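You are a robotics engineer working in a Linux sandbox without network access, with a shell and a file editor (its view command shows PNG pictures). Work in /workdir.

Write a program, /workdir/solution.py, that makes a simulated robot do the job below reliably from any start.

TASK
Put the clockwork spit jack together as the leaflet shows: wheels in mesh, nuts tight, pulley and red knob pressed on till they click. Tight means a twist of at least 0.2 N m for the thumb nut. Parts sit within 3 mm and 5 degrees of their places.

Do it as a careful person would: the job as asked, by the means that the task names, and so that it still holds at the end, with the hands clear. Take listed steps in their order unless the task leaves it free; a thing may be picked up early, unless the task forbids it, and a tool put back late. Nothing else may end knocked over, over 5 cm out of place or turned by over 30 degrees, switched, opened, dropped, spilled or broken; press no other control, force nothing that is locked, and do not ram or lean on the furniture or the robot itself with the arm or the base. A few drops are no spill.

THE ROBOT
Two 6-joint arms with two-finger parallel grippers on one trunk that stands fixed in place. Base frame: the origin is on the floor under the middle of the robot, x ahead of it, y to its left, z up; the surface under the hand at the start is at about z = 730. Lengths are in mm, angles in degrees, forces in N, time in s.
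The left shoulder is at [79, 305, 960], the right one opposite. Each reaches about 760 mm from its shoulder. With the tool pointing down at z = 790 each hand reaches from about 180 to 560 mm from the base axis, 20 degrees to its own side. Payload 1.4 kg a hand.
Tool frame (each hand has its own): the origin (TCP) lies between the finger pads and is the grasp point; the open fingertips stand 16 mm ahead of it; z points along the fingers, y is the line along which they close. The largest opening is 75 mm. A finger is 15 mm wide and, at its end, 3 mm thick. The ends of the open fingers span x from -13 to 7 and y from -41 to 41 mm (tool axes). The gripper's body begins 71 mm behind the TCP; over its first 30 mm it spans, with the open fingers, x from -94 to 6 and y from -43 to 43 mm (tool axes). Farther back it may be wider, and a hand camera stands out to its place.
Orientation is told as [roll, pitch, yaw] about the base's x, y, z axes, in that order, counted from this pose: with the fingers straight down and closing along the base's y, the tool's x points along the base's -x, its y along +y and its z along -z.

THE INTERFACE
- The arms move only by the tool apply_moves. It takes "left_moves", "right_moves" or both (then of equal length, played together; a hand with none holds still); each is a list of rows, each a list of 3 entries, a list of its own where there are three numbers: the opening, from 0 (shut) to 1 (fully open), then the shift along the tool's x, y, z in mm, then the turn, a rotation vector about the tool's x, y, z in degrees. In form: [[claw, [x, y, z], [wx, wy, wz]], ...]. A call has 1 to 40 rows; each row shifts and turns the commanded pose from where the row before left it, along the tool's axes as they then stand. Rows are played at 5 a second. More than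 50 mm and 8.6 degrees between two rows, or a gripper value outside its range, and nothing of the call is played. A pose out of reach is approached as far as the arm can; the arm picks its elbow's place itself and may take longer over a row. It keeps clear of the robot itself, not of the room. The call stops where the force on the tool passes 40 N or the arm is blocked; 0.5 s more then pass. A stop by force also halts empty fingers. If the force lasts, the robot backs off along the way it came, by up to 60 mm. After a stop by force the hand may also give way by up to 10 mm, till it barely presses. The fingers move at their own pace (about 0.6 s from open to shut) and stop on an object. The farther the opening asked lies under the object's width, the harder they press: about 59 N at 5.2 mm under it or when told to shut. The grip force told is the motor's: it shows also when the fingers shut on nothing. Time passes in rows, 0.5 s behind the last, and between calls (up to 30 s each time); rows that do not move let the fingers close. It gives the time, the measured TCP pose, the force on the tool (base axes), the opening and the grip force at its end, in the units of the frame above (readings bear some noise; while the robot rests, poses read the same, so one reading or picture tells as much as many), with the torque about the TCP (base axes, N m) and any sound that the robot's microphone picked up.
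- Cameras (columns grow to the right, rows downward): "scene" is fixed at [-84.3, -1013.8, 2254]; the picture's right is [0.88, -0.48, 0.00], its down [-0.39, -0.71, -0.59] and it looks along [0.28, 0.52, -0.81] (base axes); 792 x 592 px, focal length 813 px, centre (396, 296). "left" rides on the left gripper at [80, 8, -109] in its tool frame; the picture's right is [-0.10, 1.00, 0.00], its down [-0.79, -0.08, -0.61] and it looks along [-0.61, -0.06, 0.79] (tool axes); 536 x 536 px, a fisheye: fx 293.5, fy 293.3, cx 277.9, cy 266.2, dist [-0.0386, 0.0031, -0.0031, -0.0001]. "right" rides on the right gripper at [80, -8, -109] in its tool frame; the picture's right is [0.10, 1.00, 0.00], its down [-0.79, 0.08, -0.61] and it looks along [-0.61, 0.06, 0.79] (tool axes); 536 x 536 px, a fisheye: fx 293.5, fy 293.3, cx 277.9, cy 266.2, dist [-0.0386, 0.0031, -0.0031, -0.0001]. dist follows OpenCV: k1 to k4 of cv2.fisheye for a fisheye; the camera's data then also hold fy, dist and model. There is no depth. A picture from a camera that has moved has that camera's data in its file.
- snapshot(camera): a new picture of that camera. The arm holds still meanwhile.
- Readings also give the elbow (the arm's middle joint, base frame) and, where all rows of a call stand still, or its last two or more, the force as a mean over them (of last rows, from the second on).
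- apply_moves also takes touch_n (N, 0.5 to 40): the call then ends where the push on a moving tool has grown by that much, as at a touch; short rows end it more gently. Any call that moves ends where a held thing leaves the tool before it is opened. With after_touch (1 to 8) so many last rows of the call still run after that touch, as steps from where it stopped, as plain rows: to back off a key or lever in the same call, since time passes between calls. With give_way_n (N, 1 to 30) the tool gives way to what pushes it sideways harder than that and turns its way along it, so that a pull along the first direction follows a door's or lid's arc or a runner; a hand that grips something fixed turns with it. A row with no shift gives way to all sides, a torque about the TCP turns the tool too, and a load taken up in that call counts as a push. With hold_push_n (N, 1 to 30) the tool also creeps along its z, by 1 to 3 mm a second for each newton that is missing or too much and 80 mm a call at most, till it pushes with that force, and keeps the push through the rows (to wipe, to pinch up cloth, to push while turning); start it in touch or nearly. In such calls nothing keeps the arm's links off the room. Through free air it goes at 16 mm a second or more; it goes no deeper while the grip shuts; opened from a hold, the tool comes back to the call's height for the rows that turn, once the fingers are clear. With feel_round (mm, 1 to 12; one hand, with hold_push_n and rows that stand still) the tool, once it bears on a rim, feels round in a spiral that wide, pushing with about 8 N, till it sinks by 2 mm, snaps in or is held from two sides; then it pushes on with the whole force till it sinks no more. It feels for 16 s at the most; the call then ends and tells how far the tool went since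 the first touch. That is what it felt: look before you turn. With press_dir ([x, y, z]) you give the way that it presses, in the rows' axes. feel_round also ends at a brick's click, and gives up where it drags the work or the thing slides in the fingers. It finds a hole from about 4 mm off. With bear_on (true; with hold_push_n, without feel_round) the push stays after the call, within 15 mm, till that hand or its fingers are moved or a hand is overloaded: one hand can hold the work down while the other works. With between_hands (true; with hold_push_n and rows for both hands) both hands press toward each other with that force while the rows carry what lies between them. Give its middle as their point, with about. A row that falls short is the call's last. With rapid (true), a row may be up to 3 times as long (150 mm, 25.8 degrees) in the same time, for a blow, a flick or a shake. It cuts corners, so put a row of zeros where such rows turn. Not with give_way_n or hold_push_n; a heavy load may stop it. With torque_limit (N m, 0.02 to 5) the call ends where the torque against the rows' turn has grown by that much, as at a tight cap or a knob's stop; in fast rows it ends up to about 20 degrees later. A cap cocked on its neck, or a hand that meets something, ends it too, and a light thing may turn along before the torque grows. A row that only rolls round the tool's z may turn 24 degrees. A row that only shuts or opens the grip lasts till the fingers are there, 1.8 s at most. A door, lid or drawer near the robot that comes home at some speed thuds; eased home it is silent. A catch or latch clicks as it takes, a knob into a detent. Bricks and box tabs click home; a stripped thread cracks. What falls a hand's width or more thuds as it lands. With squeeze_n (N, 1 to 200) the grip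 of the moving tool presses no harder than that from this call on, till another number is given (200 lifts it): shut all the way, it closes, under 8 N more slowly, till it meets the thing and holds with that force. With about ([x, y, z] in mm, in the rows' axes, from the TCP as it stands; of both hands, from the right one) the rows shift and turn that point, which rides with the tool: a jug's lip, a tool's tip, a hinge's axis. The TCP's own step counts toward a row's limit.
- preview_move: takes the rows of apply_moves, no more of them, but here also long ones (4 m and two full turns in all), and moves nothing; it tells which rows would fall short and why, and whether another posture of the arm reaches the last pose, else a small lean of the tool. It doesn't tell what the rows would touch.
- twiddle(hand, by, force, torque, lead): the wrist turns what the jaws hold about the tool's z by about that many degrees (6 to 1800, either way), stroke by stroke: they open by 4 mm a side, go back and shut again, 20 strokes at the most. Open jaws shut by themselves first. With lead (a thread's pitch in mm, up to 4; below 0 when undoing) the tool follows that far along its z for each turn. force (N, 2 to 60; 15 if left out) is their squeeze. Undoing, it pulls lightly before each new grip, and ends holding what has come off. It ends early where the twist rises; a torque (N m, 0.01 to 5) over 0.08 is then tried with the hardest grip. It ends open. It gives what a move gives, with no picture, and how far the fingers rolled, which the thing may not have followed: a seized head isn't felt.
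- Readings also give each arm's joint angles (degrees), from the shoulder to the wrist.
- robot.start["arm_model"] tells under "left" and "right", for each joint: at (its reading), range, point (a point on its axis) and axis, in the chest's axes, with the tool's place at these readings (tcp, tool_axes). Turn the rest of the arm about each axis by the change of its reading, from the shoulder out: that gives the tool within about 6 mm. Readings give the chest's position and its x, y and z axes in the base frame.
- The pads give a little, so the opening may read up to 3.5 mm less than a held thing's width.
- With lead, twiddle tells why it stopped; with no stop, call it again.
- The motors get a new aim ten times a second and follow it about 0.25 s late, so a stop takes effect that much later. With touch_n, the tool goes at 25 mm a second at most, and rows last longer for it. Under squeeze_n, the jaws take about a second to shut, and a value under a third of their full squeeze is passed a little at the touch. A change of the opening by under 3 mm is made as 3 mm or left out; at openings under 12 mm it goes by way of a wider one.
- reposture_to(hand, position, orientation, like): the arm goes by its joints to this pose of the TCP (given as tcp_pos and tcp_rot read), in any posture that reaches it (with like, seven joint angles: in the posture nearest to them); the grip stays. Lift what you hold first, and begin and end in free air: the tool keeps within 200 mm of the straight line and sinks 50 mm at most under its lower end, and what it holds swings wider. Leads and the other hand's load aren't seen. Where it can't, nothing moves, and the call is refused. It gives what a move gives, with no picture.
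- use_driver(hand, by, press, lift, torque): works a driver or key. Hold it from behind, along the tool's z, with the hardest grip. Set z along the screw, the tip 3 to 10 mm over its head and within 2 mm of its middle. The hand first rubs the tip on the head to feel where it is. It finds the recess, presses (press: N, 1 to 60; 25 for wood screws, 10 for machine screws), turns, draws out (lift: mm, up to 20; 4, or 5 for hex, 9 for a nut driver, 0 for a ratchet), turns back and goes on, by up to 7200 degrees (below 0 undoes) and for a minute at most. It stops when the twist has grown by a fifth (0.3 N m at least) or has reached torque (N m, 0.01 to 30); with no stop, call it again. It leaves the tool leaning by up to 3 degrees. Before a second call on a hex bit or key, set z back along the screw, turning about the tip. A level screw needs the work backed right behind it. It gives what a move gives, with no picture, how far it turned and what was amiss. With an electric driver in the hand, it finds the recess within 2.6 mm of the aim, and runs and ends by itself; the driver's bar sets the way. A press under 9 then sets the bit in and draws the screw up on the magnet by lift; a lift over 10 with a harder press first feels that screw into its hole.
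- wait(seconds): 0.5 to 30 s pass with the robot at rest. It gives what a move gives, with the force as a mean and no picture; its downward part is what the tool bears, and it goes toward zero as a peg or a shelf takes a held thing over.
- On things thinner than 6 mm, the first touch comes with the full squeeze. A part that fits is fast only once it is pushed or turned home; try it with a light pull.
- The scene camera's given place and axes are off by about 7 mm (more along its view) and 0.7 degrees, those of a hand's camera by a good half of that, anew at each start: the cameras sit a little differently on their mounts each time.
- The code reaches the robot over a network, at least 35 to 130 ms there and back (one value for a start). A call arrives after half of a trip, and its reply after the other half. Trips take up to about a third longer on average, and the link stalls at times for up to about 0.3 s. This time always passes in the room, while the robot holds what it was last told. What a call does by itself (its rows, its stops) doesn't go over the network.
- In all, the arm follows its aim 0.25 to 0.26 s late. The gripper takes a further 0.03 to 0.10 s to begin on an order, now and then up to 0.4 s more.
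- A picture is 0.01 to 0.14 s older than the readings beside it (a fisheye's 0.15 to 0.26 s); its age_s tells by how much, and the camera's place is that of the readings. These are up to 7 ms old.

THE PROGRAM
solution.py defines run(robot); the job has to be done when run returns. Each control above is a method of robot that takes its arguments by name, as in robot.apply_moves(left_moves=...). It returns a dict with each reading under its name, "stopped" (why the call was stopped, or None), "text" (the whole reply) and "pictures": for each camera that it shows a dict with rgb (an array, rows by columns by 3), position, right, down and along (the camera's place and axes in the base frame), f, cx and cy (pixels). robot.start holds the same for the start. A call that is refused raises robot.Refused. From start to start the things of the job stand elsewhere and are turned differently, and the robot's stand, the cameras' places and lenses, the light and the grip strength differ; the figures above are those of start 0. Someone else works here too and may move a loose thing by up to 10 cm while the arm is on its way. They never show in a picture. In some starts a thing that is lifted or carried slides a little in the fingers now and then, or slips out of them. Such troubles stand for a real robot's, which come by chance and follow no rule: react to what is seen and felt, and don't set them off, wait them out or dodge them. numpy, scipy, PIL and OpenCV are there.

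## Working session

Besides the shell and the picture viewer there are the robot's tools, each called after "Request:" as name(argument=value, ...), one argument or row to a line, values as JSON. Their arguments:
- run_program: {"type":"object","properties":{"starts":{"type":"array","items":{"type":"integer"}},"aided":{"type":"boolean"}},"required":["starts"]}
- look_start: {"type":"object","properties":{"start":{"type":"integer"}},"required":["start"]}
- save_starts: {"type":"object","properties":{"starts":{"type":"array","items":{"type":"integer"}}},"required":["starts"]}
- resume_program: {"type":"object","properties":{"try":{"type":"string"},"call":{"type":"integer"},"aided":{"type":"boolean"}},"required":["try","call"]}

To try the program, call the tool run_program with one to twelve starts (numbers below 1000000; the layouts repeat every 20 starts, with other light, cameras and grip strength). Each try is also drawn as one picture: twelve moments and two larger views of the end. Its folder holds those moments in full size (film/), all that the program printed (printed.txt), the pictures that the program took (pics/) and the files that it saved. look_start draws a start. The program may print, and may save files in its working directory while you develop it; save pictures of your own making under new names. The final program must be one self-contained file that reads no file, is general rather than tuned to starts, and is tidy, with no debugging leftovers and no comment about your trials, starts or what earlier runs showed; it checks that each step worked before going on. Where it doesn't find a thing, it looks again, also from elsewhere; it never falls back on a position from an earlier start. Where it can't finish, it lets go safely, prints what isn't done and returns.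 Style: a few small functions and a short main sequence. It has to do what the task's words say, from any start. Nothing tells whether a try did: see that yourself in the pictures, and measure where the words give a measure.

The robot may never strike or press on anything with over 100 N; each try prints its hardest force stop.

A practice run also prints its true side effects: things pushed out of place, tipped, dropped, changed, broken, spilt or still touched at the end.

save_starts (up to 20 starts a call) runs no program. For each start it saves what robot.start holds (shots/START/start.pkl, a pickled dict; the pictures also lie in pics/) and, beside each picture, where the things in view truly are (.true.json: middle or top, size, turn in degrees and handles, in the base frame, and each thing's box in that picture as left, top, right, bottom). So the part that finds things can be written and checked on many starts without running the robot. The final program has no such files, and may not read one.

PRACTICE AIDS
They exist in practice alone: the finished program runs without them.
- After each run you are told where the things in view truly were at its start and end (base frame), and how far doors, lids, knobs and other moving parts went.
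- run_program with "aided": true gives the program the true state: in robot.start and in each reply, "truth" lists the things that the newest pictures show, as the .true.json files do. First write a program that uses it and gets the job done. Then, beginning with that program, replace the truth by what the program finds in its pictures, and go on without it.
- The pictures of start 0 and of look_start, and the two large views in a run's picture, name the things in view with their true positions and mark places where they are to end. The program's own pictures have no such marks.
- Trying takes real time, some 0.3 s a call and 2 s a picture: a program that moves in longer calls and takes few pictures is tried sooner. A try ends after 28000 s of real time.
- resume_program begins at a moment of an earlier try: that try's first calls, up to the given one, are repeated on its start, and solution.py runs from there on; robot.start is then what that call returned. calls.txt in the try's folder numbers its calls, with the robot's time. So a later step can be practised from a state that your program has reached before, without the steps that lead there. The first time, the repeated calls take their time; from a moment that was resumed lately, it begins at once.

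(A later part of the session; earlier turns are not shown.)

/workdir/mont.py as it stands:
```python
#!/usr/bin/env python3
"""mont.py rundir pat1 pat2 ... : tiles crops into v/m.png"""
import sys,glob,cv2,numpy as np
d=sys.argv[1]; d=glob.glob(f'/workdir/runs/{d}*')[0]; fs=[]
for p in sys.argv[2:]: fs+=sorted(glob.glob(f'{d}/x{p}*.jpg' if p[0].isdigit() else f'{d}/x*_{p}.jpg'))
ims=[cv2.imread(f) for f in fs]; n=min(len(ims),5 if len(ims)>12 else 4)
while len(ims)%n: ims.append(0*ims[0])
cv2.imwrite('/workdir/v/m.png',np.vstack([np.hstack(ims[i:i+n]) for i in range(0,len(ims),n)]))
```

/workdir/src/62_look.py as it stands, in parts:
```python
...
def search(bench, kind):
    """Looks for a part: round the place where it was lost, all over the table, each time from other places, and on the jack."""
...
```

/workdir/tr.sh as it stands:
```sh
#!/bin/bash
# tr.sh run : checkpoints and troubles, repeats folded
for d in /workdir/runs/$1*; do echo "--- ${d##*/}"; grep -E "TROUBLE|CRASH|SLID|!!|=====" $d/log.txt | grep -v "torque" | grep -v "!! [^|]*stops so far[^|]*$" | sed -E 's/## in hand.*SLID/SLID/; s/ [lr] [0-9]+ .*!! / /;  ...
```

Request:
run_program(
  starts=[74,71,41,45,66,49],
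)

```text
start 74: the program ran to its end; ended at 2788 s after 1301 calls; force stops 0; side effects: none; picture: runs/050_start74/film.png
truly, at the start (base frame, mm): jack frame middle [556.0, 27.0, 790.0], turned -90.0 degrees; spring barrel middle [539.0, 205.0, 769.0], turned -90.0 degrees; large wheel middle [591.0, 310.0, 777.0], turned -24.0 degrees; small wheel middle [488.0, 308.0, 769.0], turned 19.0 degrees; fan fly middle [491.0, 477.0, 758.0], turned -32.0 degrees; steel pillar middle [414.0, 474.0, 758.0], turned 72.0 degrees; steel pillar middle [459.0, 120.0, 770.0], turned 137.0 degrees; steel pillar middle [478.0, 171.0, 770.0], turned -120.0 degrees; brass bridge middle [584.0, -299.0, 776.0], turned -90.0 degrees; ratchet middle [571.0, 425.0, 746.0], turned 56.0 degrees; steel pawl middle [437.0, 43.0, 746.0], turned -155.0 degrees; winding key middle [440.0, -449.0, 736.0], turned 20.0 degrees; bronze bell middle [449.0, -98.0, 757.0], turned 9.0 degrees; thumb nut middle [493.0, -222.0, 749.0], turned -136.0 degrees; thumb nut middle [404.0, -221.0, 737.0], turned -1.0 degrees; thumb nut middle [457.0, -362.0, 749.0], turned -105.0 degrees
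truly, at the end (base frame, mm): jack frame middle [322.0, 13.0, 778.0], turned -92.0 degrees; spring barrel middle [324.0, 66.0, 771.0], turned 175.0 degrees; large wheel middle [332.0, 26.0, 779.0], turned -101.0 degrees; small wheel middle [315.0, -5.0, 770.0], turned -93.0 degrees; steel pillar middle [319.0, -77.0, 771.0], turned -41.0 degrees; steel pillar middle [366.0, 99.0, 771.0], turned 162.0 degrees; steel pillar middle [286.0, 103.0, 771.0], turned 123.0 degrees; brass bridge middle [322.0, 11.0, 821.0], turned -93.0 degrees; ratchet middle [325.0, 65.0, 808.0], turned -92.0 degrees; steel pawl middle [315.0, 85.0, 808.0], turned -114.0 degrees; winding key middle [325.0, 66.0, 834.0], turned -92.0 degrees; bronze bell middle [320.0, -32.0, 823.0], turned 23.0 degrees; thumb nut middle [286.0, 102.0, 811.0], turned -15.0 degrees; thumb nut middle [366.0, 99.0, 811.0], turned -21.0 degrees; thumb nut middle [319.0, -77.0, 811.0], turned -54.0 degrees; boxwood pulley middle [332.0, 26.0, 812.0], turned -88.0 degrees
Trying again, as the frame isn't where it was.
Trying again, as the ratchet isn't where it was.
Trying again, as the ratchet isn't where it was.
Trying again, as the key has slipped out of the fingers.

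start 71: the program ran to its end; ended at 4726 s after 1885 calls; force stops 0; side effects: none; picture: runs/050_start71/film.png
truly, at the start (base frame, mm): jack frame middle [606.0, -73.0, 790.0], turned -90.0 degrees; spring barrel middle [589.0, 105.0, 769.0], turned -90.0 degrees; large wheel middle [544.0, 202.0, 777.0], turned -15.0 degrees; small wheel middle [671.0, 207.0, 769.0], turned -152.0 degrees; fan fly middle [642.0, 321.0, 769.0], turned 132.0 degrees; steel pillar middle [482.0, -120.0, 770.0], turned -23.0 degrees; steel pillar middle [521.0, 66.0, 770.0], turned -125.0 degrees; steel pillar middle [455.0, 67.0, 758.0], turned 74.0 degrees; brass bridge middle [634.0, -399.0, 776.0], turned -90.0 degrees; ratchet middle [519.0, 339.0, 746.0], turned -88.0 degrees; steel pawl middle [458.0, 117.0, 734.0], turned -81.0 degrees; winding key middle [438.0, -487.0, 736.0], turned -88.0 degrees; bronze bell middle [566.0, -243.0, 757.0], turned -90.0 degrees; thumb nut middle [497.0, 12.0, 749.0], turned 90.0 degrees; thumb nut middle [482.0, -61.0, 749.0], turned 180.0 degrees; thumb nut middle [499.0, -384.0, 749.0], turned -144.0 degrees
truly, at the end (base frame, mm): jack frame middle [313.0, 3.0, 778.0], turned -90.0 degrees; spring barrel middle [312.0, 56.0, 771.0], turned -149.0 degrees; large wheel middle [321.0, 16.0, 779.0], turned -68.0 degrees; small wheel middle [306.0, -15.0, 770.0], turned 108.0 degrees; steel pillar middle [313.0, -87.0, 771.0], turned -14.0 degrees; brass bridge middle [313.0, 3.0, 821.0], turned -90.0 degrees; ratchet middle [313.0, 56.0, 808.0], turned -179.0 degrees; steel pawl middle [185.0, 45.0, 50.0], turned -141.0 degrees; winding key middle [438.0, -487.0, 736.0], turned -88.0 degrees;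 bronze bell middle [566.0, -243.0, 757.0], turned -90.0 degrees; thumb nut middle [352.0, 92.0, 811.0], turned 94.0 degrees; thumb nut middle [272.0, 91.0, 811.0], turned -96.0 degrees; thumb nut middle [313.0, -87.0, 811.0], turned -98.0 degrees; boxwood pulley middle [473.0, -233.0, 748.0], turned -31.0 degrees; bell knob middle [530.0, -488.0, 750.0], turned 17.0 degrees
Trying again, as the fingers don't get round the spring barrel.
Trying again, as the fingers don't get round the pawl.
Trying again, as the pawl isn't on its peg.
Trying again, as the pawl isn't where it was.
Trying again, as the pawl isn't where it was.
Trying again, as the pawl isn't where it was.
Trying again, as the pawl isn't where it was.
Trying again, as the pawl isn't where it was.
Not done, as the pawl isn't where it was: pawl, key, pulley, bell, red knob

start 41: the program ran to its end; ended at 1630 s after 700 calls; force stops 0; side effects: none; picture: runs/050_start41/film.png
truly, at the start (base frame, mm): jack frame middle [576.0, 194.0, 790.0], turned 87.0 degrees; spring barrel middle [570.0, 363.0, 769.0], turned -173.0 degrees; large wheel middle [474.0, 625.0, 766.0], turned -105.0 degrees; small wheel middle [618.0, 475.0, 769.0], turned 92.0 degrees; fan fly middle [427.0, 269.0, 769.0], turned 142.0 degrees; steel pillar middle [382.0, 573.0, 737.0], turned -90.0 degrees; steel pillar middle [408.0, 533.0, 758.0], turned 79.0 degrees; steel pillar middle [499.0, 444.0, 770.0], turned 3.0 degrees; brass bridge middle [584.0, -149.0, 776.0], turned -90.0 degrees; ratchet middle [546.0, 549.0, 746.0], turned 139.0 degrees; steel pawl middle [470.0, 118.0, 746.0], turned 179.0 degrees; winding key middle [496.0, -19.0, 763.0], turned 46.0 degrees; bronze bell middle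 [440.0, 180.0, 757.0], turned -22.0 degrees; thumb nut middle [497.0, -110.0, 749.0], turned -172.0 degrees; thumb nut middle [423.0, -106.0, 749.0], turned 66.0 degrees; thumb nut middle [430.0, 78.0, 749.0], turned 178.0 degrees
truly, at the end (base frame, mm): jack frame middle [309.0, -4.0, 778.0], turned 92.0 degrees; spring barrel middle [311.0, -57.0, 771.0], turned 145.0 degrees; large wheel middle [301.0, -17.0, 779.0], turned 85.0 degrees; small wheel middle [315.0, 15.0, 770.0], turned -28.0 degrees; fan fly middle [303.0, 42.0, 771.0], turned 104.0 degrees; steel pillar middle [306.0, 86.0, 771.0], turned -77.0 degrees; steel pillar middle [353.0, -91.0, 771.0], turned 32.0 degrees; steel pillar middle [273.0, -93.0, 771.0], turned -88.0 degrees; brass bridge middle [223.0, -8.0, 762.0], turned 72.0 degrees; ratchet middle [546.0, 549.0, 746.0], turned 139.0 degrees; steel pawl middle [470.0, 118.0, 746.0], turned 179.0 degrees; winding key middle [509.0, -31.0, 748.0], turned 5.0 degrees; bronze bell middle [440.0, 180.0, 757.0], turned -21.0 degrees; thumb nut middle [497.0, -110.0, 749.0], turned -172.0 degrees; thumb nut middle [423.0, -106.0, 749.0], turned 66.0 degrees; thumb nut middle [430.0, 78.0, 749.0], turned 178.0 degrees
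Trying again, as the frame has slipped out of the fingers.
Trying again, as the bridge has slipped out of the fingers.
Trying again, as the bridge isn't on its peg.
Trying again, as no grasp brings the bridge to its place.
Trying again, as no grasp brings the bridge to its place.
Trying again, as no grasp brings the bridge to its place.
Trying again, as no grasp brings the bridge to its place.
Trying again, as no grasp brings the bridge to its place.
Not done, as no grasp brings the bridge to its place: bridge, thumb nut, thumb nut, thumb nut, ratchet, pawl, key, pulley, bell, red knob

start 45: the program ran to its end; ended at 2522 s after 1185 calls; force stops 0; side effects: none; picture: runs/050_start45/film.png
truly, at the start (base frame, mm): jack frame middle [556.0, -23.0, 790.0], turned -90.0 degrees; spring barrel middle [539.0, 155.0, 769.0], turned -90.0 degrees; large wheel middle [599.0, 447.0, 758.0], turned -15.0 degrees; small wheel middle [606.0, 341.0, 769.0], turned 89.0 degrees; fan fly middle [631.0, 274.0, 769.0], turned -4.0 degrees; steel pillar middle [422.0, 382.0, 770.0], turned -6.0 degrees; steel pillar middle [522.0, 236.0, 770.0], turned 27.0 degrees; steel pillar middle [455.0, 61.0, 770.0], turned 148.0 degrees; brass bridge middle [584.0, -349.0, 776.0], turned -90.0 degrees; ratchet middle [412.0, 134.0, 743.0], turned -47.0 degrees; steel pawl middle [614.0, 219.0, 746.0], turned -86.0 degrees; winding key middle [482.0, -480.0, 751.0], turned 170.0 degrees; bronze bell middle [433.0, -94.0, 757.0], turned -165.0 degrees; thumb nut middle [402.0, 39.0, 743.0], turned 91.0 degrees; thumb nut middle [487.0, -259.0, 749.0], turned 100.0 degrees; thumb nut middle [479.0, -436.0, 749.0], turned 64.0 degrees
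truly, at the end (base frame, mm): jack frame middle [285.0, 7.0, 778.0], turned -89.0 degrees; spring barrel middle [284.0, 60.0, 771.0], turned -93.0 degrees; large wheel middle [294.0, 21.0, 779.0], turned -173.0 degrees; small wheel middle [278.0, -11.0, 770.0], turned -30.0 degrees; steel pillar middle [287.0, -82.0, 771.0], turned -88.0 degrees; steel pillar middle [243.0, 94.0, 771.0], turned -56.0 degrees; steel pillar middle [323.0, 96.0, 771.0], turned -143.0 degrees; brass bridge middle [285.0, 7.0, 821.0], turned -89.0 degrees; ratchet middle [284.0, 60.0, 808.0], turned 1.0 degrees; steel pawl middle [273.0, 81.0, 808.0], turned -113.0 degrees; winding key middle [284.0, 60.0, 834.0], turned -89.0 degrees; bronze bell middle [285.0, -37.0, 823.0], turned -146.0 degrees; thumb nut middle [323.0, 96.0, 811.0], turned -36.0 degrees; thumb nut middle [243.0, 95.0, 811.0], turned 132.0 degrees; thumb nut middle [286.0, -83.0, 811.0], turned 142.0 degrees; boxwood pulley middle [294.0, 21.0, 812.0], turned -36.0 degrees

start 66: the program ran to its end; ended at 2327 s after 1132 calls; force stops 0; side effects: none; picture: runs/050_start66/film.png
truly, at the start (base frame, mm): jack frame middle [555.0, 76.0, 790.0], turned -94.0 degrees; spring barrel middle [566.0, 237.0, 769.0], turned 180.0 degrees; large wheel middle [451.0, 363.0, 777.0], turned -113.0 degrees; small wheel middle [629.0, 324.0, 769.0], turned -56.0 degrees; fan fly middle [417.0, 453.0, 769.0], turned 124.0 degrees; steel pillar middle [432.0, 261.0, 770.0], turned 116.0 degrees; steel pillar middle [564.0, 485.0, 770.0], turned -139.0 degrees; steel pillar middle [512.0, 465.0, 770.0], turned 160.0 degrees; brass bridge middle [580.0, -240.0, 776.0], turned -90.0 degrees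; ratchet middle [446.0, 158.0, 746.0], turned 20.0 degrees; steel pawl middle [600.0, 438.0, 746.0], turned 11.0 degrees; winding key middle [488.0, -264.0, 763.0], turned 104.0 degrees; bronze bell middle [512.0, -84.0, 757.0], turned -90.0 degrees; thumb nut middle [404.0, 65.0, 740.0], turned 161.0 degrees; thumb nut middle [426.0, 14.0, 749.0], turned 95.0 degrees; thumb nut middle [462.0, -185.0, 749.0], turned 77.0 degrees
truly, at the end (base frame, mm): jack frame middle [285.0, -1.0, 778.0], turned -90.0 degrees; spring barrel middle [285.0, 52.0, 771.0], turned 171.0 degrees; large wheel middle [294.0, 12.0, 779.0], turned 155.0 degrees; small wheel middle [278.0, -19.0, 770.0], turned -175.0 degrees; steel pillar middle [325.0, 87.0, 771.0], turned 66.0 degrees; steel pillar middle [285.0, -91.0, 771.0], turned 141.0 degrees; steel pillar middle [245.0, 87.0, 771.0], turned 51.0 degrees; brass bridge middle [285.0, -2.0, 821.0], turned -90.0 degrees; ratchet middle [285.0, 52.0, 808.0], turned -90.0 degrees; steel pawl middle [273.0, 72.0, 808.0], turned -115.0 degrees; winding key middle [285.0, 52.0, 834.0], turned -90.0 degrees; bronze bell middle [285.0, -45.0, 823.0], turned -100.0 degrees; thumb nut middle [245.0, 87.0, 811.0], turned -52.0 degrees; thumb nut middle [325.0, 87.0, 811.0], turned 105.0 degrees; thumb nut middle [285.0, -91.0, 811.0], turned 124.0 degrees; boxwood pulley middle [294.0, 12.0, 812.0], turned -138.0 degrees
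Trying again, as the pawl isn't where it was.
Trying again, as the pawl isn't where it was.

start 49: the program ran to its end; ended at 2422 s after 1107 calls; force stops 0; side effects: none; picture: runs/050_start49/film.png
truly, at the start (base frame, mm): jack frame middle [506.0, 127.0, 790.0], turned -90.0 degrees; spring barrel middle [558.0, 306.0, 769.0], turned -17.0 degrees; large wheel middle [362.0, 195.0, 766.0], turned 137.0 degrees; small wheel middle [457.0, 397.0, 769.0], turned 111.0 degrees; fan fly middle [448.0, 294.0, 769.0], turned -60.0 degrees; steel pillar middle [471.0, 465.0, 770.0], turned 174.0 degrees; steel pillar middle [513.0, 575.0, 758.0], turned -17.0 degrees; steel pillar middle [329.0, 382.0, 737.0], turned 89.0 degrees; brass bridge middle [534.0, -199.0, 776.0], turned -90.0 degrees; ratchet middle [403.0, 29.0, 746.0], turned 122.0 degrees; steel pawl middle [390.0, 320.0, 746.0], turned 20.0 degrees; winding key middle [371.0, -266.0, 763.0], turned 150.0 degrees; bronze bell middle [466.0, -43.0, 757.0], turned -90.0 degrees; thumb nut middle [391.0, 91.0, 749.0], turned -6.0 degrees; thumb nut middle [422.0, -329.0, 737.0], turned 63.0 degrees; thumb nut middle [452.0, -132.0, 749.0], turned -157.0 degrees
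truly, at the end (base frame, mm): jack frame middle [275.0, 5.0, 778.0], turned -90.0 degrees; spring barrel middle [275.0, 58.0, 771.0], turned -28.0 degrees; large wheel middle [284.0, 18.0, 779.0], turned 67.0 degrees; small wheel middle [268.0, -13.0, 770.0], turned -15.0 degrees; steel pillar middle [235.0, 94.0, 771.0], turned 76.0 degrees; steel pillar middle [275.0, -85.0, 771.0], turned -137.0 degrees; steel pillar middle [315.0, 94.0, 771.0], turned 92.0 degrees; brass bridge middle [275.0, 4.0, 821.0], turned -90.0 degrees; ratchet middle [275.0, 58.0, 808.0], turned 90.0 degrees; steel pawl middle [264.0, 78.0, 808.0], turned -114.0 degrees; winding key middle [275.0, 58.0, 834.0], turned -90.0 degrees; bronze bell middle [274.0, -39.0, 823.0], turned -71.0 degrees; thumb nut middle [315.0, 93.0, 811.0], turned -8.0 degrees; thumb nut middle [275.0, -85.0, 811.0], turned -149.0 degrees; thumb nut middle [235.0, 93.0, 811.0], turned -128.0 degrees; boxwood pulley middle [284.0, 18.0, 812.0], turned -72.0 degrees
Trying again, as the bridge doesn't sit right.
```

```bash
cd /workdir; ./tr.sh 050 | fold -w 250; cat l.sh
```

```text
--- 050_start41
bring_frame[133] <[144] stopped in row 5 (left hand): the held thing left the tool; the> <[145] the frame has slipped out of the fingers> <[170] SLID> s0[177] s1[223] s2[257] s3[282] s4[309] s5[336] s6[365] s7[427] <[443] stopped in row 40 (right han
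d): the held thing left the tool; th> <[444] the bridge has slipped out of the fingers> <[595] SLID> <[624] the bridge isn't on its peg> <[637] no grasp brings the bridge to its place> +++++<[698] ## CRASH Traceback (most recent call last):> finished
[700] 
--- 050_start45
bring_frame[134] s0[191] s1[226] s2[288] s3[316] s4[343] s5[366] s6[393] s7[417] s8[460] s9[581] s10[775] s11[945] s12[1006] s13[1034] s14[1058] <[1125] snap> s15[1129] s16[1150] <[1179] snap> finished[1185] 
--- 050_start49
bring_frame[134] s0[153] s1[181] s2[205] s3[227] s4[252] s5[341] s6[368] s7[400] <[457] the bridge doesn't sit right> s8[493] s9[591] s10[733] s11[921] s12[962] s13[988] s14[1020] <[1056] snap> s15[1060] s16[1084] <[1101] snap> finished[1107] 
--- 050_start66
bring_frame[132] s0[154] s1[194] s2[215] s3[244] s4[284] s5[310] s6[338] s7[367] s8[413] s9[577] s10[734] s11[937] s12[975] <[979] the pawl isn't where it was> +s13[1033] s14[1058] <[1080] snap> s15[1084] s16[1106] <[1126] snap> finished[1132] 
--- 050_start71
bring_frame[135] s0[158] <[172] the fingers don't get round the spring barrel> s1[217] s2[240] s3[267] s4[298] s5[321] s6[345] s7[383] s8[431] s9[529] s10[650] s11[799] s12[842] <[850] the fingers don't get round the pawl> <[916] thud, thud> <[930] t
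he pawl isn't on its peg> <[1091] the pawl isn't where it was> +++++<[1882] ## CRASH Traceback (most recent call last):> finished[1885] 
--- 050_start74
bring_frame[135] <[152] stopped in row 8 (right hand): the arm was blocked; the commande> <[153] travel [236.8 13.7 0.2 -1.3 0.9 0.1]> <[154] stopped in row 1 (right hand): the arm was blocked; the commande> <[156] stopped in row 4 (right hand): the 
arm was blocked; the commande> <[159] SLID> <[166] the frame isn't where it was> s0[182] s1[224] s2[249] s3[274] s4[314] s5[341] s6[378] s7[405] s8[451] s9[625] s10[802] s11[960] <[966] the ratchet isn't where it was> +s12[1033] s13[1060] <[1084] sto
pped in row 4 (right hand): the held thing left the tool; th> <[1085] the key has slipped out of the fingers> s14[1196] <[1234] snap> s15[1238] s16[1263] <[1295] snap> finished[1301] 
L() { awk -F"[][]" -v a=$2 -v b=$3 '$2>=a && $2<=b' /workdir/runs/$1/log.txt | sed -E "s/!! stops so far: [0-9]+(, the hardest at [0-9]+ N)? *$//; s/array//g" | cut -c1-${4:-170}; }
```

View /workdir/runs/050_start41/film.png

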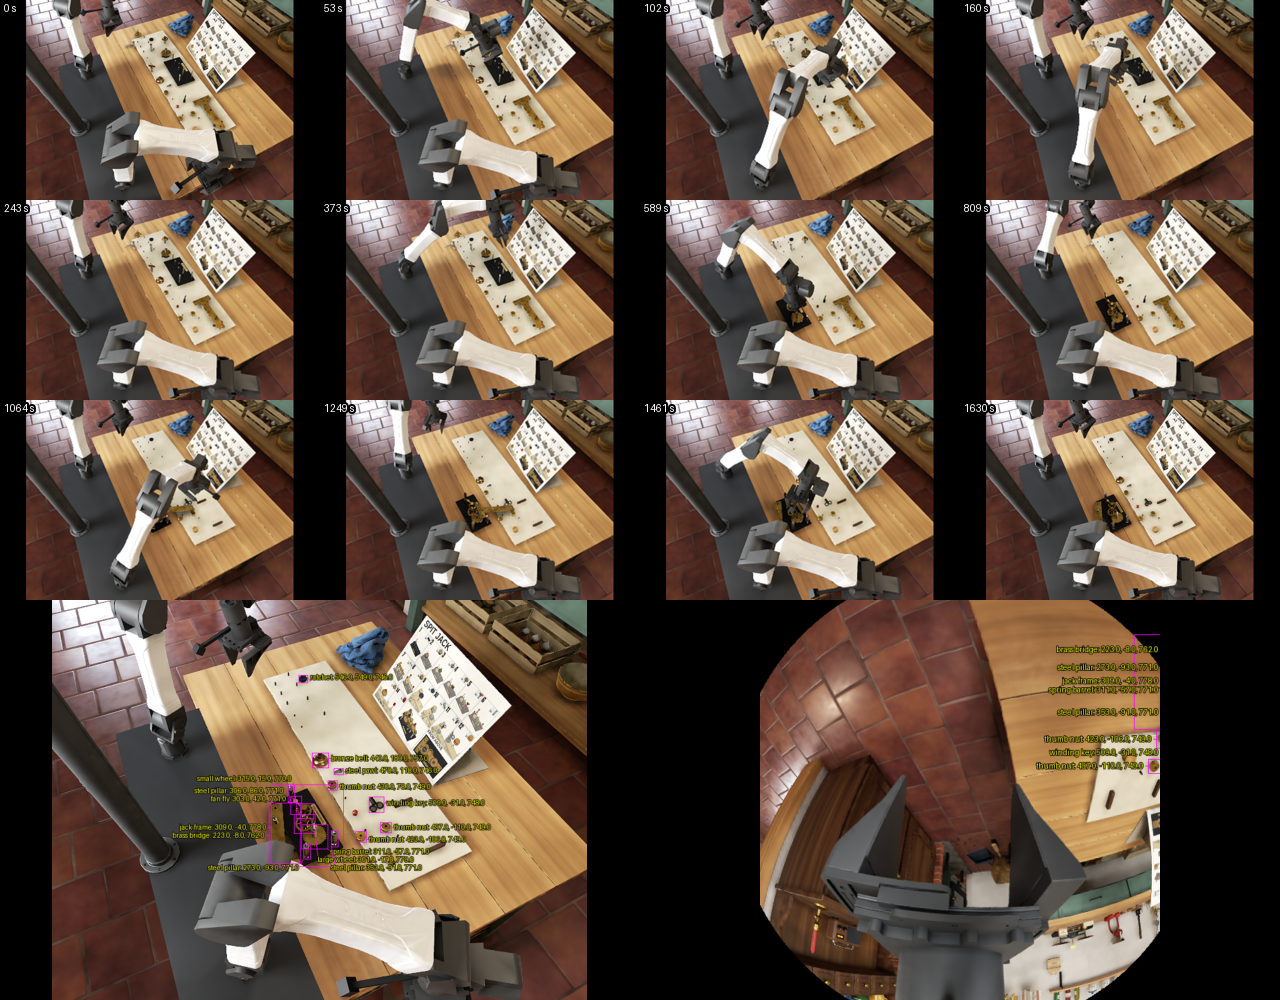

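```bash
cd /workdir; . ./l.sh; L 050_start41 427 446 190; echo ...; L 050_start41 447 640 190 | grep '##\|!!' | grep -v review; ls runs/050_start41/x0[456]* | cut -d/ -f3 | tr '\n' ' '
```

```text
[427] ## jack 0.62 [-0.4 -0.4  0.1 -0.4 -0.1 -0.1]
[427] ## height pillar 1 [(0.42, 0.1), (0.41, 4.1), (0.42, 5.6), (0.17, 9.9), (0.2, 11.4)] [ 0.2  0.1  0.1 -0.3  0.1  0.1]
[427] ## ===== s7 clock 920.2 cpu 128 MB 409 08:14
[427] ## plan bridge 0 cost 4.2 8.4 14
[428] l 0 anchor [302.6, 72.9, 829.6] F [0.0, 0.1, -1.4] M [-0.03, 0.01, -0.03] w 29.0 0.0 
[429] l 36  [316.1, 476.9, 934.4] F [0.3, -0.4, -1.0] M [0.04, 0.0, -0.02] w 29.0 0.1 
[430] r 0 anchor [293.2, -475.5, 935.5] F [-0.6, 0.1, 0.1] M [0.0, -0.01, -0.01] w 75.0 0.1 
[431] r 40  [540.4, -263.9, 890.8] F [-3.3, 0.2, 0.2] M [-0.04, -0.03, 0.05] w 51.0 0.0 
[432] r 22  [580.5, -132.4, 824.7] F [-0.8, -1.0, -0.2] M [-0.03, -0.02, 0.04] w 51.0 0.0 
[433] ## approach bridge right 792 [ 0.1 -3.1 -0.5 -0.1 -0.2 -0.1] 37.3 [-16.4   0.2  12.1] [-0.3  0.  -0.9]
[433] ## way in [0. 0. 0.]
[434] r 6  [586.7, -139.7, 784.7] F [-6.6, -0.7, 1.1] M [0.01, 0.01, -0.05] w 51.0 0.1 
[435] r 4  [584.7, -139.2, 766.7] F [-7.0, -0.1, 0.1] M [0.02, -0.01, -0.02] w 51.0 0.1 
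[436] r 2  [588.6, -136.0, 773.4] F [-0.2, -0.2, -0.6] M [0.0, 0.01, 0.0] w 51.0 0.1 
[437] r 2  [588.2, -135.2, 777.5] F [-0.8, -1.3, 0.7] M [-0.04, -0.02, -0.02] w 51.0 0.0 
[438] r 2  [587.8, -135.2, 773.4] F [2.2, 0.7, -0.8] M [-0.02, -0.03, 0.02] w 51.0 0.0 
[438] ## at [-1.4 -0.4 -1.8] [-0.  -0.4  1.3 -0.7 -0.  -0. ]
[439] r 1 {'squeeze_n': 60} [587.0, -135.5, 773.3] F [3.5, -0.2, 0.0] M [0.08, -0.05, -0.03] w 37.8 57.0 
[440] r 4  [582.9, -136.6, 783.3] F [4.6, -0.2, -4.9] M [0.06, 0.03, 0.02] w 37.8 57.1 
[441] ## in hand (652, ([ 0.4, -0.1,  0.1, -0.7, -0.2, -0.4])) (643, ([ 0.2, -0.1,  0.7, -0.6,  0.1, -0.4])) 
[441] ## next True 8.5 0
[441] ## next True 8.5 0
[442] r 0 anchor [582.8, -136.7, 783.0] F [2.2, 0.0, -4.7] M [0.03, 0.03, 0.0] w 37.8 56.4 
[443] r 40  [391.1, -42.9, 904.1] F [2.9, 0.3, -0.5] M [-0.02, -0.03, -0.05] w 0.0 44.0 !! stopped in row 40 (right hand): the held thing left the tool; the commanded pose is now the measure
[444] r 0 anchor [392.1, -43.4, 903.2] F [-0.3, -0.2, -0.4] M [-0.02, -0.01, 0.01] w 0.0 44.5 
[444] ## TROUBLE the bridge has slipped out of the fingers
[445] r 1  [392.5, -43.4, 903.3] F [1.9, 0.6, -0.2] M [-0.02, -0.01, 0.04] w 0.0 43.8 
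[446] r 1  [392.4, -43.9, 903.2] F [0.7, 0.7, 0.5] M [-0.01, 0.04, 0.02] w 16.0 0.0 
...
[459] ## found key 86 [502.2 -26.5 746.9] 105
[575] ## found bridge 71 [416.5 -56.  776.6] 0
[575] ## plan bridge 0 cost 1.8 0.4 1
[581] ## approach bridge right 275 [10.4  3.   0.2 -0.  -0.  -4.3] 37.3 [-23.3   0.2   6.9] [ 0.2  0.  -1. ]
[581] ## way in [0. 0. 0.]
[588] ## at [0.4 0.7 1. ] [-0.1 -0.2 -0.   0.2 -0.   0. ]
[591] ## in hand (34, ([-0.5, -0.2, -1.1,  0.1, -0.8,  0.4])) (69, ([ -7.2,  -0. ,  -2. ,  -0. , -16.9,  -0.5])) 
[591] ## next True 0.4 0
[591] ## next True 0.4 0
[595] ## in hand (27, ([-1.1, -0.3, -0.5,  0.1, -0.7,  0.1])) (76, ([-7.1, -0. ,  2.4, -0.1, -7.3,  0.2])) SLID
[595] ## jack 0.32 [ 1.7  0.6  0.3 -0.1  0.1  0.1]
[600] ## tap [0. 0.] 0.0 [ 0.4  0.7 -8.4] [-0.5 -0.3 -3.2] 655.08
[601] ## slide 0.0 [0. 0.] -4 [-0.9 -3.6 -2.5] [-1.   0.2 -0.2] [-0.3 -1.7 -2. ]
[602] ## slide -1.5 [-1.4  1.4] -2 [-3.  -3.9 -2.9] [-0.8  0.5 -1.5] [ 1.6 -0.3 -4. ]
[603] ## slide 1.5 [-0. -4.] -2 [-2.8 -5.1 -2. ] [0.3 0.4 1.1] [-0.6  1.9 -3. ]
[604] ## slide -3.0 [2.8 2.8] -2 [-1.2 -3.6 -2.2] [-0.4  0.6 -2.6] [-2.7 -2.3 -3.5]
[604] ## end [-1.2 -3.6 -2.2 -0.4  0.6 -2.6]
[608] ## jack 0.71 [ 0.1 -0.1 -1.9 -0.3  0.   0. ]
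[608] ## height bridge 1 [(0.1, -0.5), (0.12, 2.6), (0.13, 5.9), (0.14, 7.3), (0.09, 10.9)] [-0.2  0.3  2.6 -0.1  0.  -0. ]
[624] ## jack 0.59 [-2.1 -1.  -1.5 -0.2 -0.1 -0.2]
[624] ## jack 0.58 [-2.7  0.8 -1.9  0.1 -0.1 -0. ]
[624] ## jack 0.49 [-2.6  0.3 -2.4  0.   0.3 -0. ]
[624] ## jack 0.63 [-2.6 -0.3 -2.1 -0.2  0.1 -0.1]
[624] ## height bridge 4 [(0.11, -0.4), (0.12, 4.2), (0.14, 5.7), (0.12, 7.3), (0.1, 11.6)] [ 0.2 -0.3 -0.4  0.2 -0.1  0.2]
[624] ## TROUBLE the bridge isn't on its peg
[637] ## found bridge 99 [212.8  -5.3 754.2] 0
[637] ## plan bridge 0 cost inf inf 13
[637] ## TROUBLE no grasp brings the bridge to its place
x0403_pick.jpg x0410_hand.jpg x0413_hand.jpg x0413_jack.jpg x0427_jack.jpg x0427_seated.jpg x0433_pick.jpg x0441_hand.jpg x0581_pick.jpg x0591_hand.jpg x0595_hand.jpg x0595_jack.jpg x0608_jack.jpg x0608_seated.jpg x0624_jack.jpg x0624_seated.jpg x0650_inspect.jpg x0662_inspect.jpg x0674_inspect.jpg x0686_inspect.jpg x0698_inspect.jpg 
```

```bash
cd /workdir; . ./l.sh; L 050_start71 842 932 170 | grep '##\|!!' ; ls runs/050_start71/x0[89]* | cut -d/ -f3 | tr '\n' ' '
```

```text
[842] ## jack 0.41 [-1.5  0.6  0.2 -0.   0.3  0. ]
[842] ## jack 0.57 [-0.4  0.1 -0.3 -0.1 -0.1  0. ]
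[842] ## jack 0.48 [-0.6  1.  -1.1 -0.   0.2 -0.2]
[842] ## jack 0.5 [-1.3  0.1  0.3 -0.5 -0.3 -0.3]
[842] ## height ratchet 4 [(0.33, -0.5), (0.33, -0.3), (0.1, 5.9), (0.13, 9.5), (0.13, 10.6)] [-0.1  0.2 -0.5 -0.2 -0.  -0.3]
[842] ## ===== s12 clock 1874.6 cpu 119 MB 395 08:27
[842] ## plan pawl 0 cost 8.2 1.3 61
[845] ## approach pawl left 23 [-0.6 -1.9 -0.   0.  -0.   1.7] 12 [-1.3 -0.5 18.9] [ 0.2  0.1 -1. ]
[845] ## way in [0. 0. 0.]
[850] ## at [ 1.  -0.6 -7.2] [-0.1  1.1  0.  -1.5  0.  -0.2]
[850] ## TROUBLE the fingers don't get round the pawl
[865] ## inspect pawl 31 ((1.8289323049496313, 0.5851665704438848), 0)
[865] ## plan pawl 0 cost 12.1 1.3 61
[868] ## approach pawl left 22 [ 0.4  0.2  0.  -0.  -0.  -1.2] 12 [-1.3 -0.5 18.9] [ 0.2  0.1 -1. ]
[868] ## way in [-1.9  3.5  0. ]
[875] ## at [ 4.1 -2.   0.5] [ 0.1 -0.2 -0.3 -1.1 -0.1 -0.1]
[878] ## in hand (2, ([ 0.6, -0. ,  0.2,  0. ,  0.6,  0.1])) (7, ([-0.4, -0.1, -8.3, -0. ,  8.9,  0.2])) 
[878] ## next True 1.1 0
[878] ## next True 1.1 0
[881] ## in hand (1, ([-0.6,  0.2, -0.1, -0.1,  0. ,  0. ])) (6, ([-10.4,   0.1,  10.4,  -0.1, -13.4,  -0.4])) 
[881] ## jack 0.48 [-0.1  1.  -0.1 -0.  -0.1  0. ]
[884] ## tap [0. 0.] -0.0 [ 1.  -0.9 -2.2] [-0.8  0.3  6. ] 0.04
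[888] ## tap [-1. -1.] -1.7 [-1.5 -1.  -2.3] [-0.3 -0.4  8.9] 0.01
[893] ## tap [ 0.  -2.5] -2.1 [ 0.2 -2.7 -6.4] [-0.7  0.7  3.8] 3.17
[896] ## tap [2.5 0. ] -1.3 [ 2.5  0.2 -2.1] [0.5 0.6 6.3] 0.0
[900] ## tap [ 0.  -2.5] -2.0 [-0.2 -2.5 -6. ] [-0.1 -0.3  6.2] 6.24
[901] ## slide 0 [0. 0.] -4 [-0.4 -2.2  5.9] [-0.1 -0.1 -0. ] [-0.1 -0.7 11.3]
[902] ## slide 0 [-1.4  1.4] -2 [-0.4 -2.2  5.9] [-0.4 -0.4 -0. ] [0.8 0.5 9.5]
[903] ## slide 0 [-0. -4.] -2 [-0.6 -3.6  6.7] [-0.2 -0.4  0.1] [-1.9  2.7  6.7]
[904] ## slide 0 [2.8 2.8] -2 [-0.  -3.   6.3] [-0.5 -0.1 -0.1] [-0.9  0.5  7.6]
[905] ## slide 0 [-4.  0.] -2 [-0.4 -3.4  6.1] [-0.2 -0.5 -0.1] [1.6 0.7 9.7]
[906] ## slide 0 [ 2.8 -2.8] -2 [ 0.7 -4.2  6.7] [ 0.1 -0.1 -0. ] [-3.2  3.1  6.6]
[907] ## slide 0 [0. 4.] -2 [ 0.5 -3.8  5.9] [-0.4 -0.  -0. ] [ 0.3 -1.2 10.3]
[908] ## slide 0 [-2.8 -2.8] -2 [ 0.2 -4.2  6.2] [ 0.1 -0.5  0.1] [1.5 1.3 9.4]
[909] ## slide 0 [ 4. -0.] -2 [ 1.3 -4.1  6.6] [-0.5  0.1  0. ] [-2.4  1.6  6.3]
[910] ## slide 0 [-2.8  2.8] -2 [ 1.  -3.8  6. ] [-0.8 -0.2  0. ] [1.4 0.1 9.2]
[911] ## slide 0 [ 0. -4.] -2 [ 1.3 -5.2  6.9] [-0.2 -0.3  0.2] [-1.9  3.   5.8]
[912] ## slide 0 [2.8 2.8] -2 [ 1.6 -4.5  6.3] [-0.7  0.2 -0.2] [-3.3  0.2  9.1]
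[913] ## slide 0 [-4.  0.] -2 [ 0.9 -4.9  6. ] [-0.1 -0.8  0.1] [0.4 1.1 9.5]
[913] ## end [ 0.9 -4.9  6.  -0.1 -0.8  0.1]
[916] l 5  [305.5, 78.5, 858.4] F [-0.8, 0.0, -0.5] M [-0.01, -0.03, -0.01] w 26.2 0.2 !! heard: thud, thud
[917] ## jack 0.48 [-0.4 -1.4  0.9 -0.2 -0.  -0.1]
[917] ## height pawl 1 [(0.14, 0.6), (0.18, 2.5), (0.1, 6.2), (0.06, 9.4), (0.07, 12.2), (0.05, -0.2), (0.08, 0.2), (0.06, 0.5), (0.04, -0.2), (0.07, 0.8), (0.1, 0.1), (0
[930] ## jack 0.45 [-0.8 -0.4  0.5 -0.1 -0.1 -0.2]
[930] ## jack 0.55 [-1.3 -0.5 -0.4 -0.1  0.  -0.1]
[930] ## jack 0.44 [-0.6  0.1 -0.6  0.   0.2 -0.1]
[930] ## jack 0.5 [-1.2 -1.2  0.2 -0.3 -0.2 -0.3]
[930] ## height pawl 4 [(0.1, -0.6), (0.11, 2.9), (0.11, 5.7), (0.09, 8.7), (0.09, 12.8), (0.08, -0.7), (0.1, -1.1), (0.07, -0.7), (0.06, -0.8), (0.08, -0.5), (0.07, -0.6
[930] ## TROUBLE the pawl isn't on its peg
x0804_pick.jpg x0813_hand.jpg x0817_hand.jpg x0817_jack.jpg x0829_jack.jpg x0829_seated.jpg x0842_jack.jpg x0842_seated.jpg x0845_pick.jpg x0865_inspect.jpg x0868_pick.jpg x0878_hand.jpg x0881_hand.jpg x0881_jack.jpg x0917_jack.jpg x0917_seated.jpg x0930_jack.jpg x0930_seated.jpg 
```

```bash
cd /workdir; python3 mont.py 050_start41 0433 0441 0581 0591 0595 0608 0650; cp v/m.png v/m1.png; python3 mont.py 050_start71 0845 0865 0868 0878 0881 0917
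```

```text
(no output)
```

View /workdir/v/m1.png

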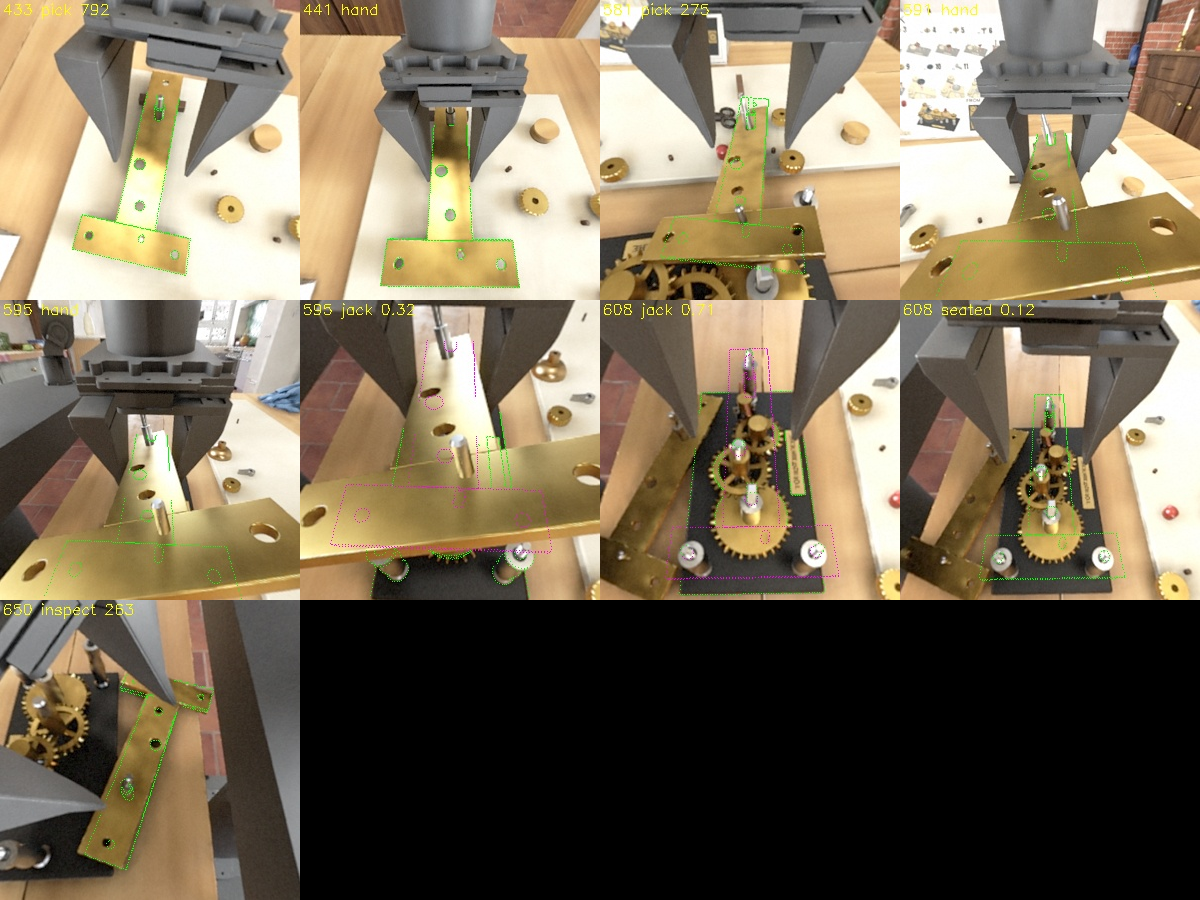

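View /workdir/v/m.png

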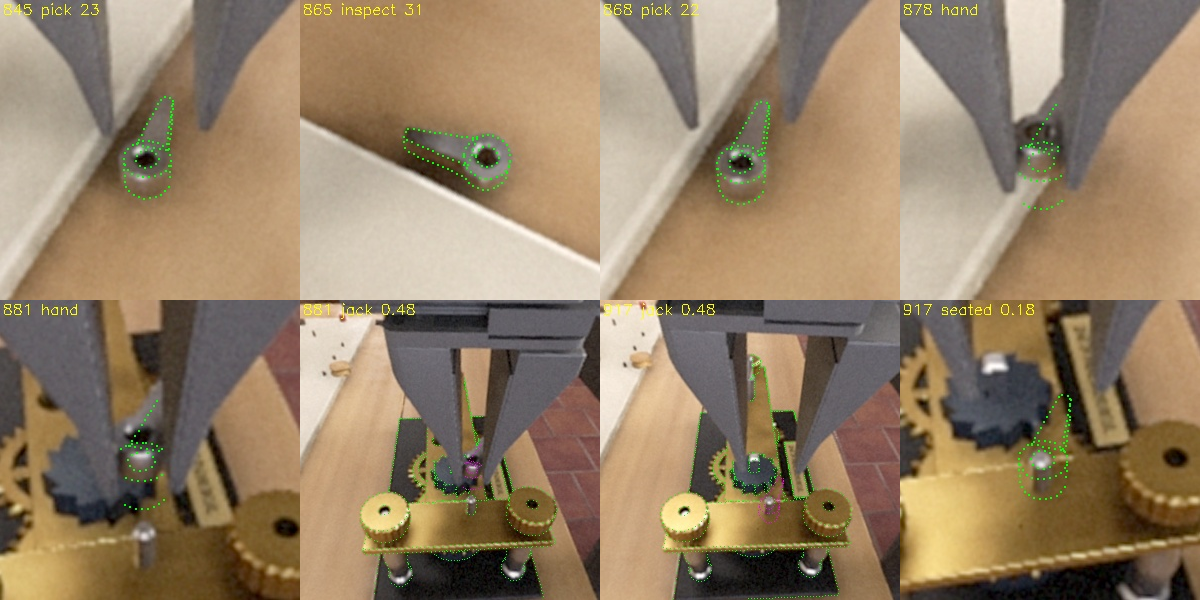

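```bash
cd /workdir; cat > _t.py <<'EOF'
import glob,re,collections,numpy as np
S=collections.defaultdict(list); E=collections.defaultdict(list); A=[]
for d in sorted(glob.glob('runs/04[2-79]_*')+glob.glob('runs/050_*')):
    kind=None; L=open(d+'/log.txt').read().split('\n')
    for i,l in enumerate(L):
        m=re.search(r'## plan (.*?) \d+ cost',l)
        if m: kind=m.group(1)
        if '## in hand' in l:
            a,b=map(int,re.findall(r'\((-?\d+), ',l)); S[kind].append((b if 'SLID' in l else a,a,b,'SLID' in l,d[5:],l[:l.index(']')+1]))
        if '## end' in l:
            z=float(re.findall(r'-?\d+\.\d*',l.split('end')[1])[2])
            nxt=next((x for x in L[i:] if 'TROUBLE' in x or '=====' in x or 'stroke' in x),'')
            if z>2.7 and kind!='thumb nut': E[kind].append(f"{z}{'!' if 'TROUBLE' in nxt else ''}")
for k,v in S.items():
    m=np.array([x[0] for x in v]); print(k,len(v),'pct',np.percentile(m,[0,2,5,10,25,50,90]).round(),'slid',sum(x[3] for x in v),'| low:',' '.join(f"{x[1]}/{x[2]}@{x[4].replace('_start',':')}{x[5]}" for x in sorted(v)[:4]))
print(dict(E))
EOF
python3 _t.py
```

```text
ratchet 98 pct [ 4.  6. 10. 12. 20. 30. 55.] slid 1 | low: 4/10@042:5[1117] 6/1@047:22[942] 6/10@046:25[1418] 6/13@046:25[1378]
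frame 44 pct [  52.  110.  190.  209.  362.  690. 1128.] slid 6 | low: 52/107@043:31[158] 37/119@049:59[154] 188/339@047:20[183] 200/291@045:30[181]
spring barrel 87 pct [ 42.  61.  65.  76.  94. 127. 153.] slid 3 | low: 42/36@050:74[198] 60/23@043:38[178] 61/56@047:29[201] 62/66@042:5[182]
large wheel 95 pct [  0.   2.  20.  29.  41.  58. 112.] slid 1 | low: 0/0@042:5[238] 0/0@050:45[257] 2/18@049:58[249] 8/14@046:25[564]
small wheel 91 pct [ 6. 11. 15. 23. 29. 45. 77.] slid 0 | low: 6/6@046:25[654] 11/10@042:8[221] 11/12@046:25[657] 11/16@046:37[260]
fly 90 pct [ 8.  9. 12. 17. 23. 42. 81.] slid 0 | low: 8/8@046:46[324] 9/11@043:34[284] 9/11@050:74[287] 9/12@046:35[325]
pillar 324 pct [ 2. 10. 15. 21. 33. 45. 73.] slid 3 | low: 2/9@042:0[342] 5/26@043:39[328] 6/27@047:28[331] 7/32@049:58[379]
bridge 114 pct [ 18.  59. 139. 170. 248. 352. 676.] slid 2 | low: 18/44@045:21[519] 34/69@050:41[591] 0/53@045:21[515] 27/76@050:41[595]
thumb nut 304 pct [ 0. 15. 24. 30. 43. 60. 83.] slid 0 | low: 0/0@046:36[946] 5/2@047:20[1047] 10/11@046:46[824] 12/15@043:27[843]
pawl 91 pct [ 1.  1.  2.  3.  8. 14. 25.] slid 0 | low: 1/2@042:5[1254] 1/2@049:43[1088] 1/6@050:71[881] 2/7@050:71[878]
key 108 pct [16. 19. 21. 23. 29. 40. 81.] slid 0 | low: 16/16@046:25[1510] 18/20@043:34[985] 19/17@042:9[962] 19/18@045:30[1107]
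pulley 85 pct [ 0. 13. 21. 26. 34. 46. 86.] slid 0 | low: 0/12@046:37[1205] 3/8@047:54[1020] 17/16@047:22[1028] 17/29@045:33[970]
bell 81 pct [ 36.  56.  63.  68.  92. 113. 149.] slid 0 | low: 36/33@042:5[1373] 55/36@046:25[1604] 57/57@050:49[1074] 61/64@045:30[1151]
red knob 78 pct [ 9. 13. 14. 18. 22. 30. 40.] slid 0 | low: 9/5@046:25[1625] 12/15@042:0[1047] 13/18@050:66[1118] 13/19@047:28[1060]
{'pillar': ['3.3', '5.9', '3.0'], 'ratchet': ['5.8'], 'pawl': ['5.8', '4.3', '6.0!']}
```

```bash
cd /workdir; cat > _t.py <<'EOF'
import cv2,glob,numpy as np,sys
L=sys.argv[1:]
ims=[]
for s in L:
    r,st,n=s.split(':'); f=glob.glob(f'runs/{r}_start{st}/x{int(n):04d}_hand.jpg'); ims.append(cv2.imread(f[0]))
while len(ims)%4: ims.append(0*ims[0])
cv2.imwrite('v/m.png',np.vstack([np.hstack(ims[i:i+4]) for i in range(0,len(ims),4)]))
EOF
cp _t.py hands.py; python3 hands.py 042:5:1254 049:43:1088 050:45:257 049:58:249 042:0:342 043:39:328 047:28:331 045:21:515 046:36:946 047:20:1047 046:37:1205 047:54:1020; . ./l.sh; L 042_start5 1254 1300 150 | grep '##' | head -12;  L 049_start43 1088 1113 150 | grep '##' | head
```

```text
[1254] ## in hand (1, ([ 0.7, -0.1,  0.2,  0. , -0.2, -0.3])) (2, ([ 1.5,  0.1,  0.2, -0. , 11.6, -0.1])) 
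[1254] ## jack 0.39 [ 1.5 -1.3 -1.1  0.   0.  -0.1]
[1258] ## tap [0. 0.] 0.0 [  0.9  -0.5 -10. ] [ 0.7 -0.4  1.6] 3421.36
[1259] ## slide 0 [0. 0.] -4 [ 0.7 -0.3  0.1] [-0.   0.1  0. ] [-0.1  0.2  6.4]
[1259] ## end [ 0.7 -0.3  0.1 -0.   0.1  0. ]
[1263] ## jack 0.42 [-0.2 -0.6  0.4 -0.  -0.2 -0.2]
[1263] ## height pawl 1 [(0.44, -0.2), (0.34, 1.9), (0.2, 6.3), (0.18, 9.4), (0.19, 11.1)] [ 0.8  0.1 -0.2 -0.1 -0.   0.9]
[1263] ## ===== s13 clock 2797.0 cpu 167 MB 406 03:24
[1263] ## plan key 0 cost 1.2 0.3 1
[1268] ## approach key right 71 [-0.8 -0.1 -0.2 -0.   0.  -0.1] 4.6 [-1.3  0.  43.9] [ 0.2  0.  -1. ]
[1268] ## way in [0. 0. 0.]
[1272] ## at [ 0.9  0.1 -0.5] [-0.  -0.4  0.1  0.1 -0.1 -0. ]
[1088] ## in hand (1, ([-0.1, -0. , -0.1,  0. ,  0.3, -0.1])) (2, ([ 5.1,  0.5,  6.5, -0.3, 11.3,  0.1])) 
[1088] ## jack 0.41 [ 0.1 -0.2 -0.4  0.1 -0.2  0.3]
[1092] ## tap [0. 0.] 0.0 [-0.8  1.2 -1.3] [-0.8  1.   5.8] 0.02
[1097] ## tap [ 0. -1.] -1.0 [ 0.9 -1.6 -5.5] [-0.4  0.4  5.6] 5.29
[1098] ## slide 0 [0. 0.] -4 [ 0.8 -1.5  6.2] [ 0.  -0.1  0.1] [-0.1  1.5  8.2]
[1099] ## slide 0 [-1.4  1.4] -2 [ 0.8 -1.3  5.9] [ 0.  -0.1  0.1] [-0.5  0.4  9.5]
[1100] ## slide 0 [-0. -4.] -2 [ 0.7 -1.7  6.1] [ 0.3 -0.2  0.3] [-1.8  5.4  9.3]
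[1101] ## slide 0 [2.8 2.8] -2 [ 1.4 -0.3  5.5] [-0.5  0.6  0.4] [-1.7  2.   8.4]
[1102] ## slide 0 [-4.  0.] -2 [ 0.7 -1.3  5.9] [0.1 0.  0.4] [ 1.   1.5 11.4]
[1103] ## slide 0 [ 2.8 -2.8] -2 [ 0.9 -1.5  5.9] [0.2 0.1 0.2] [-3.4  3.2  8.3]
```

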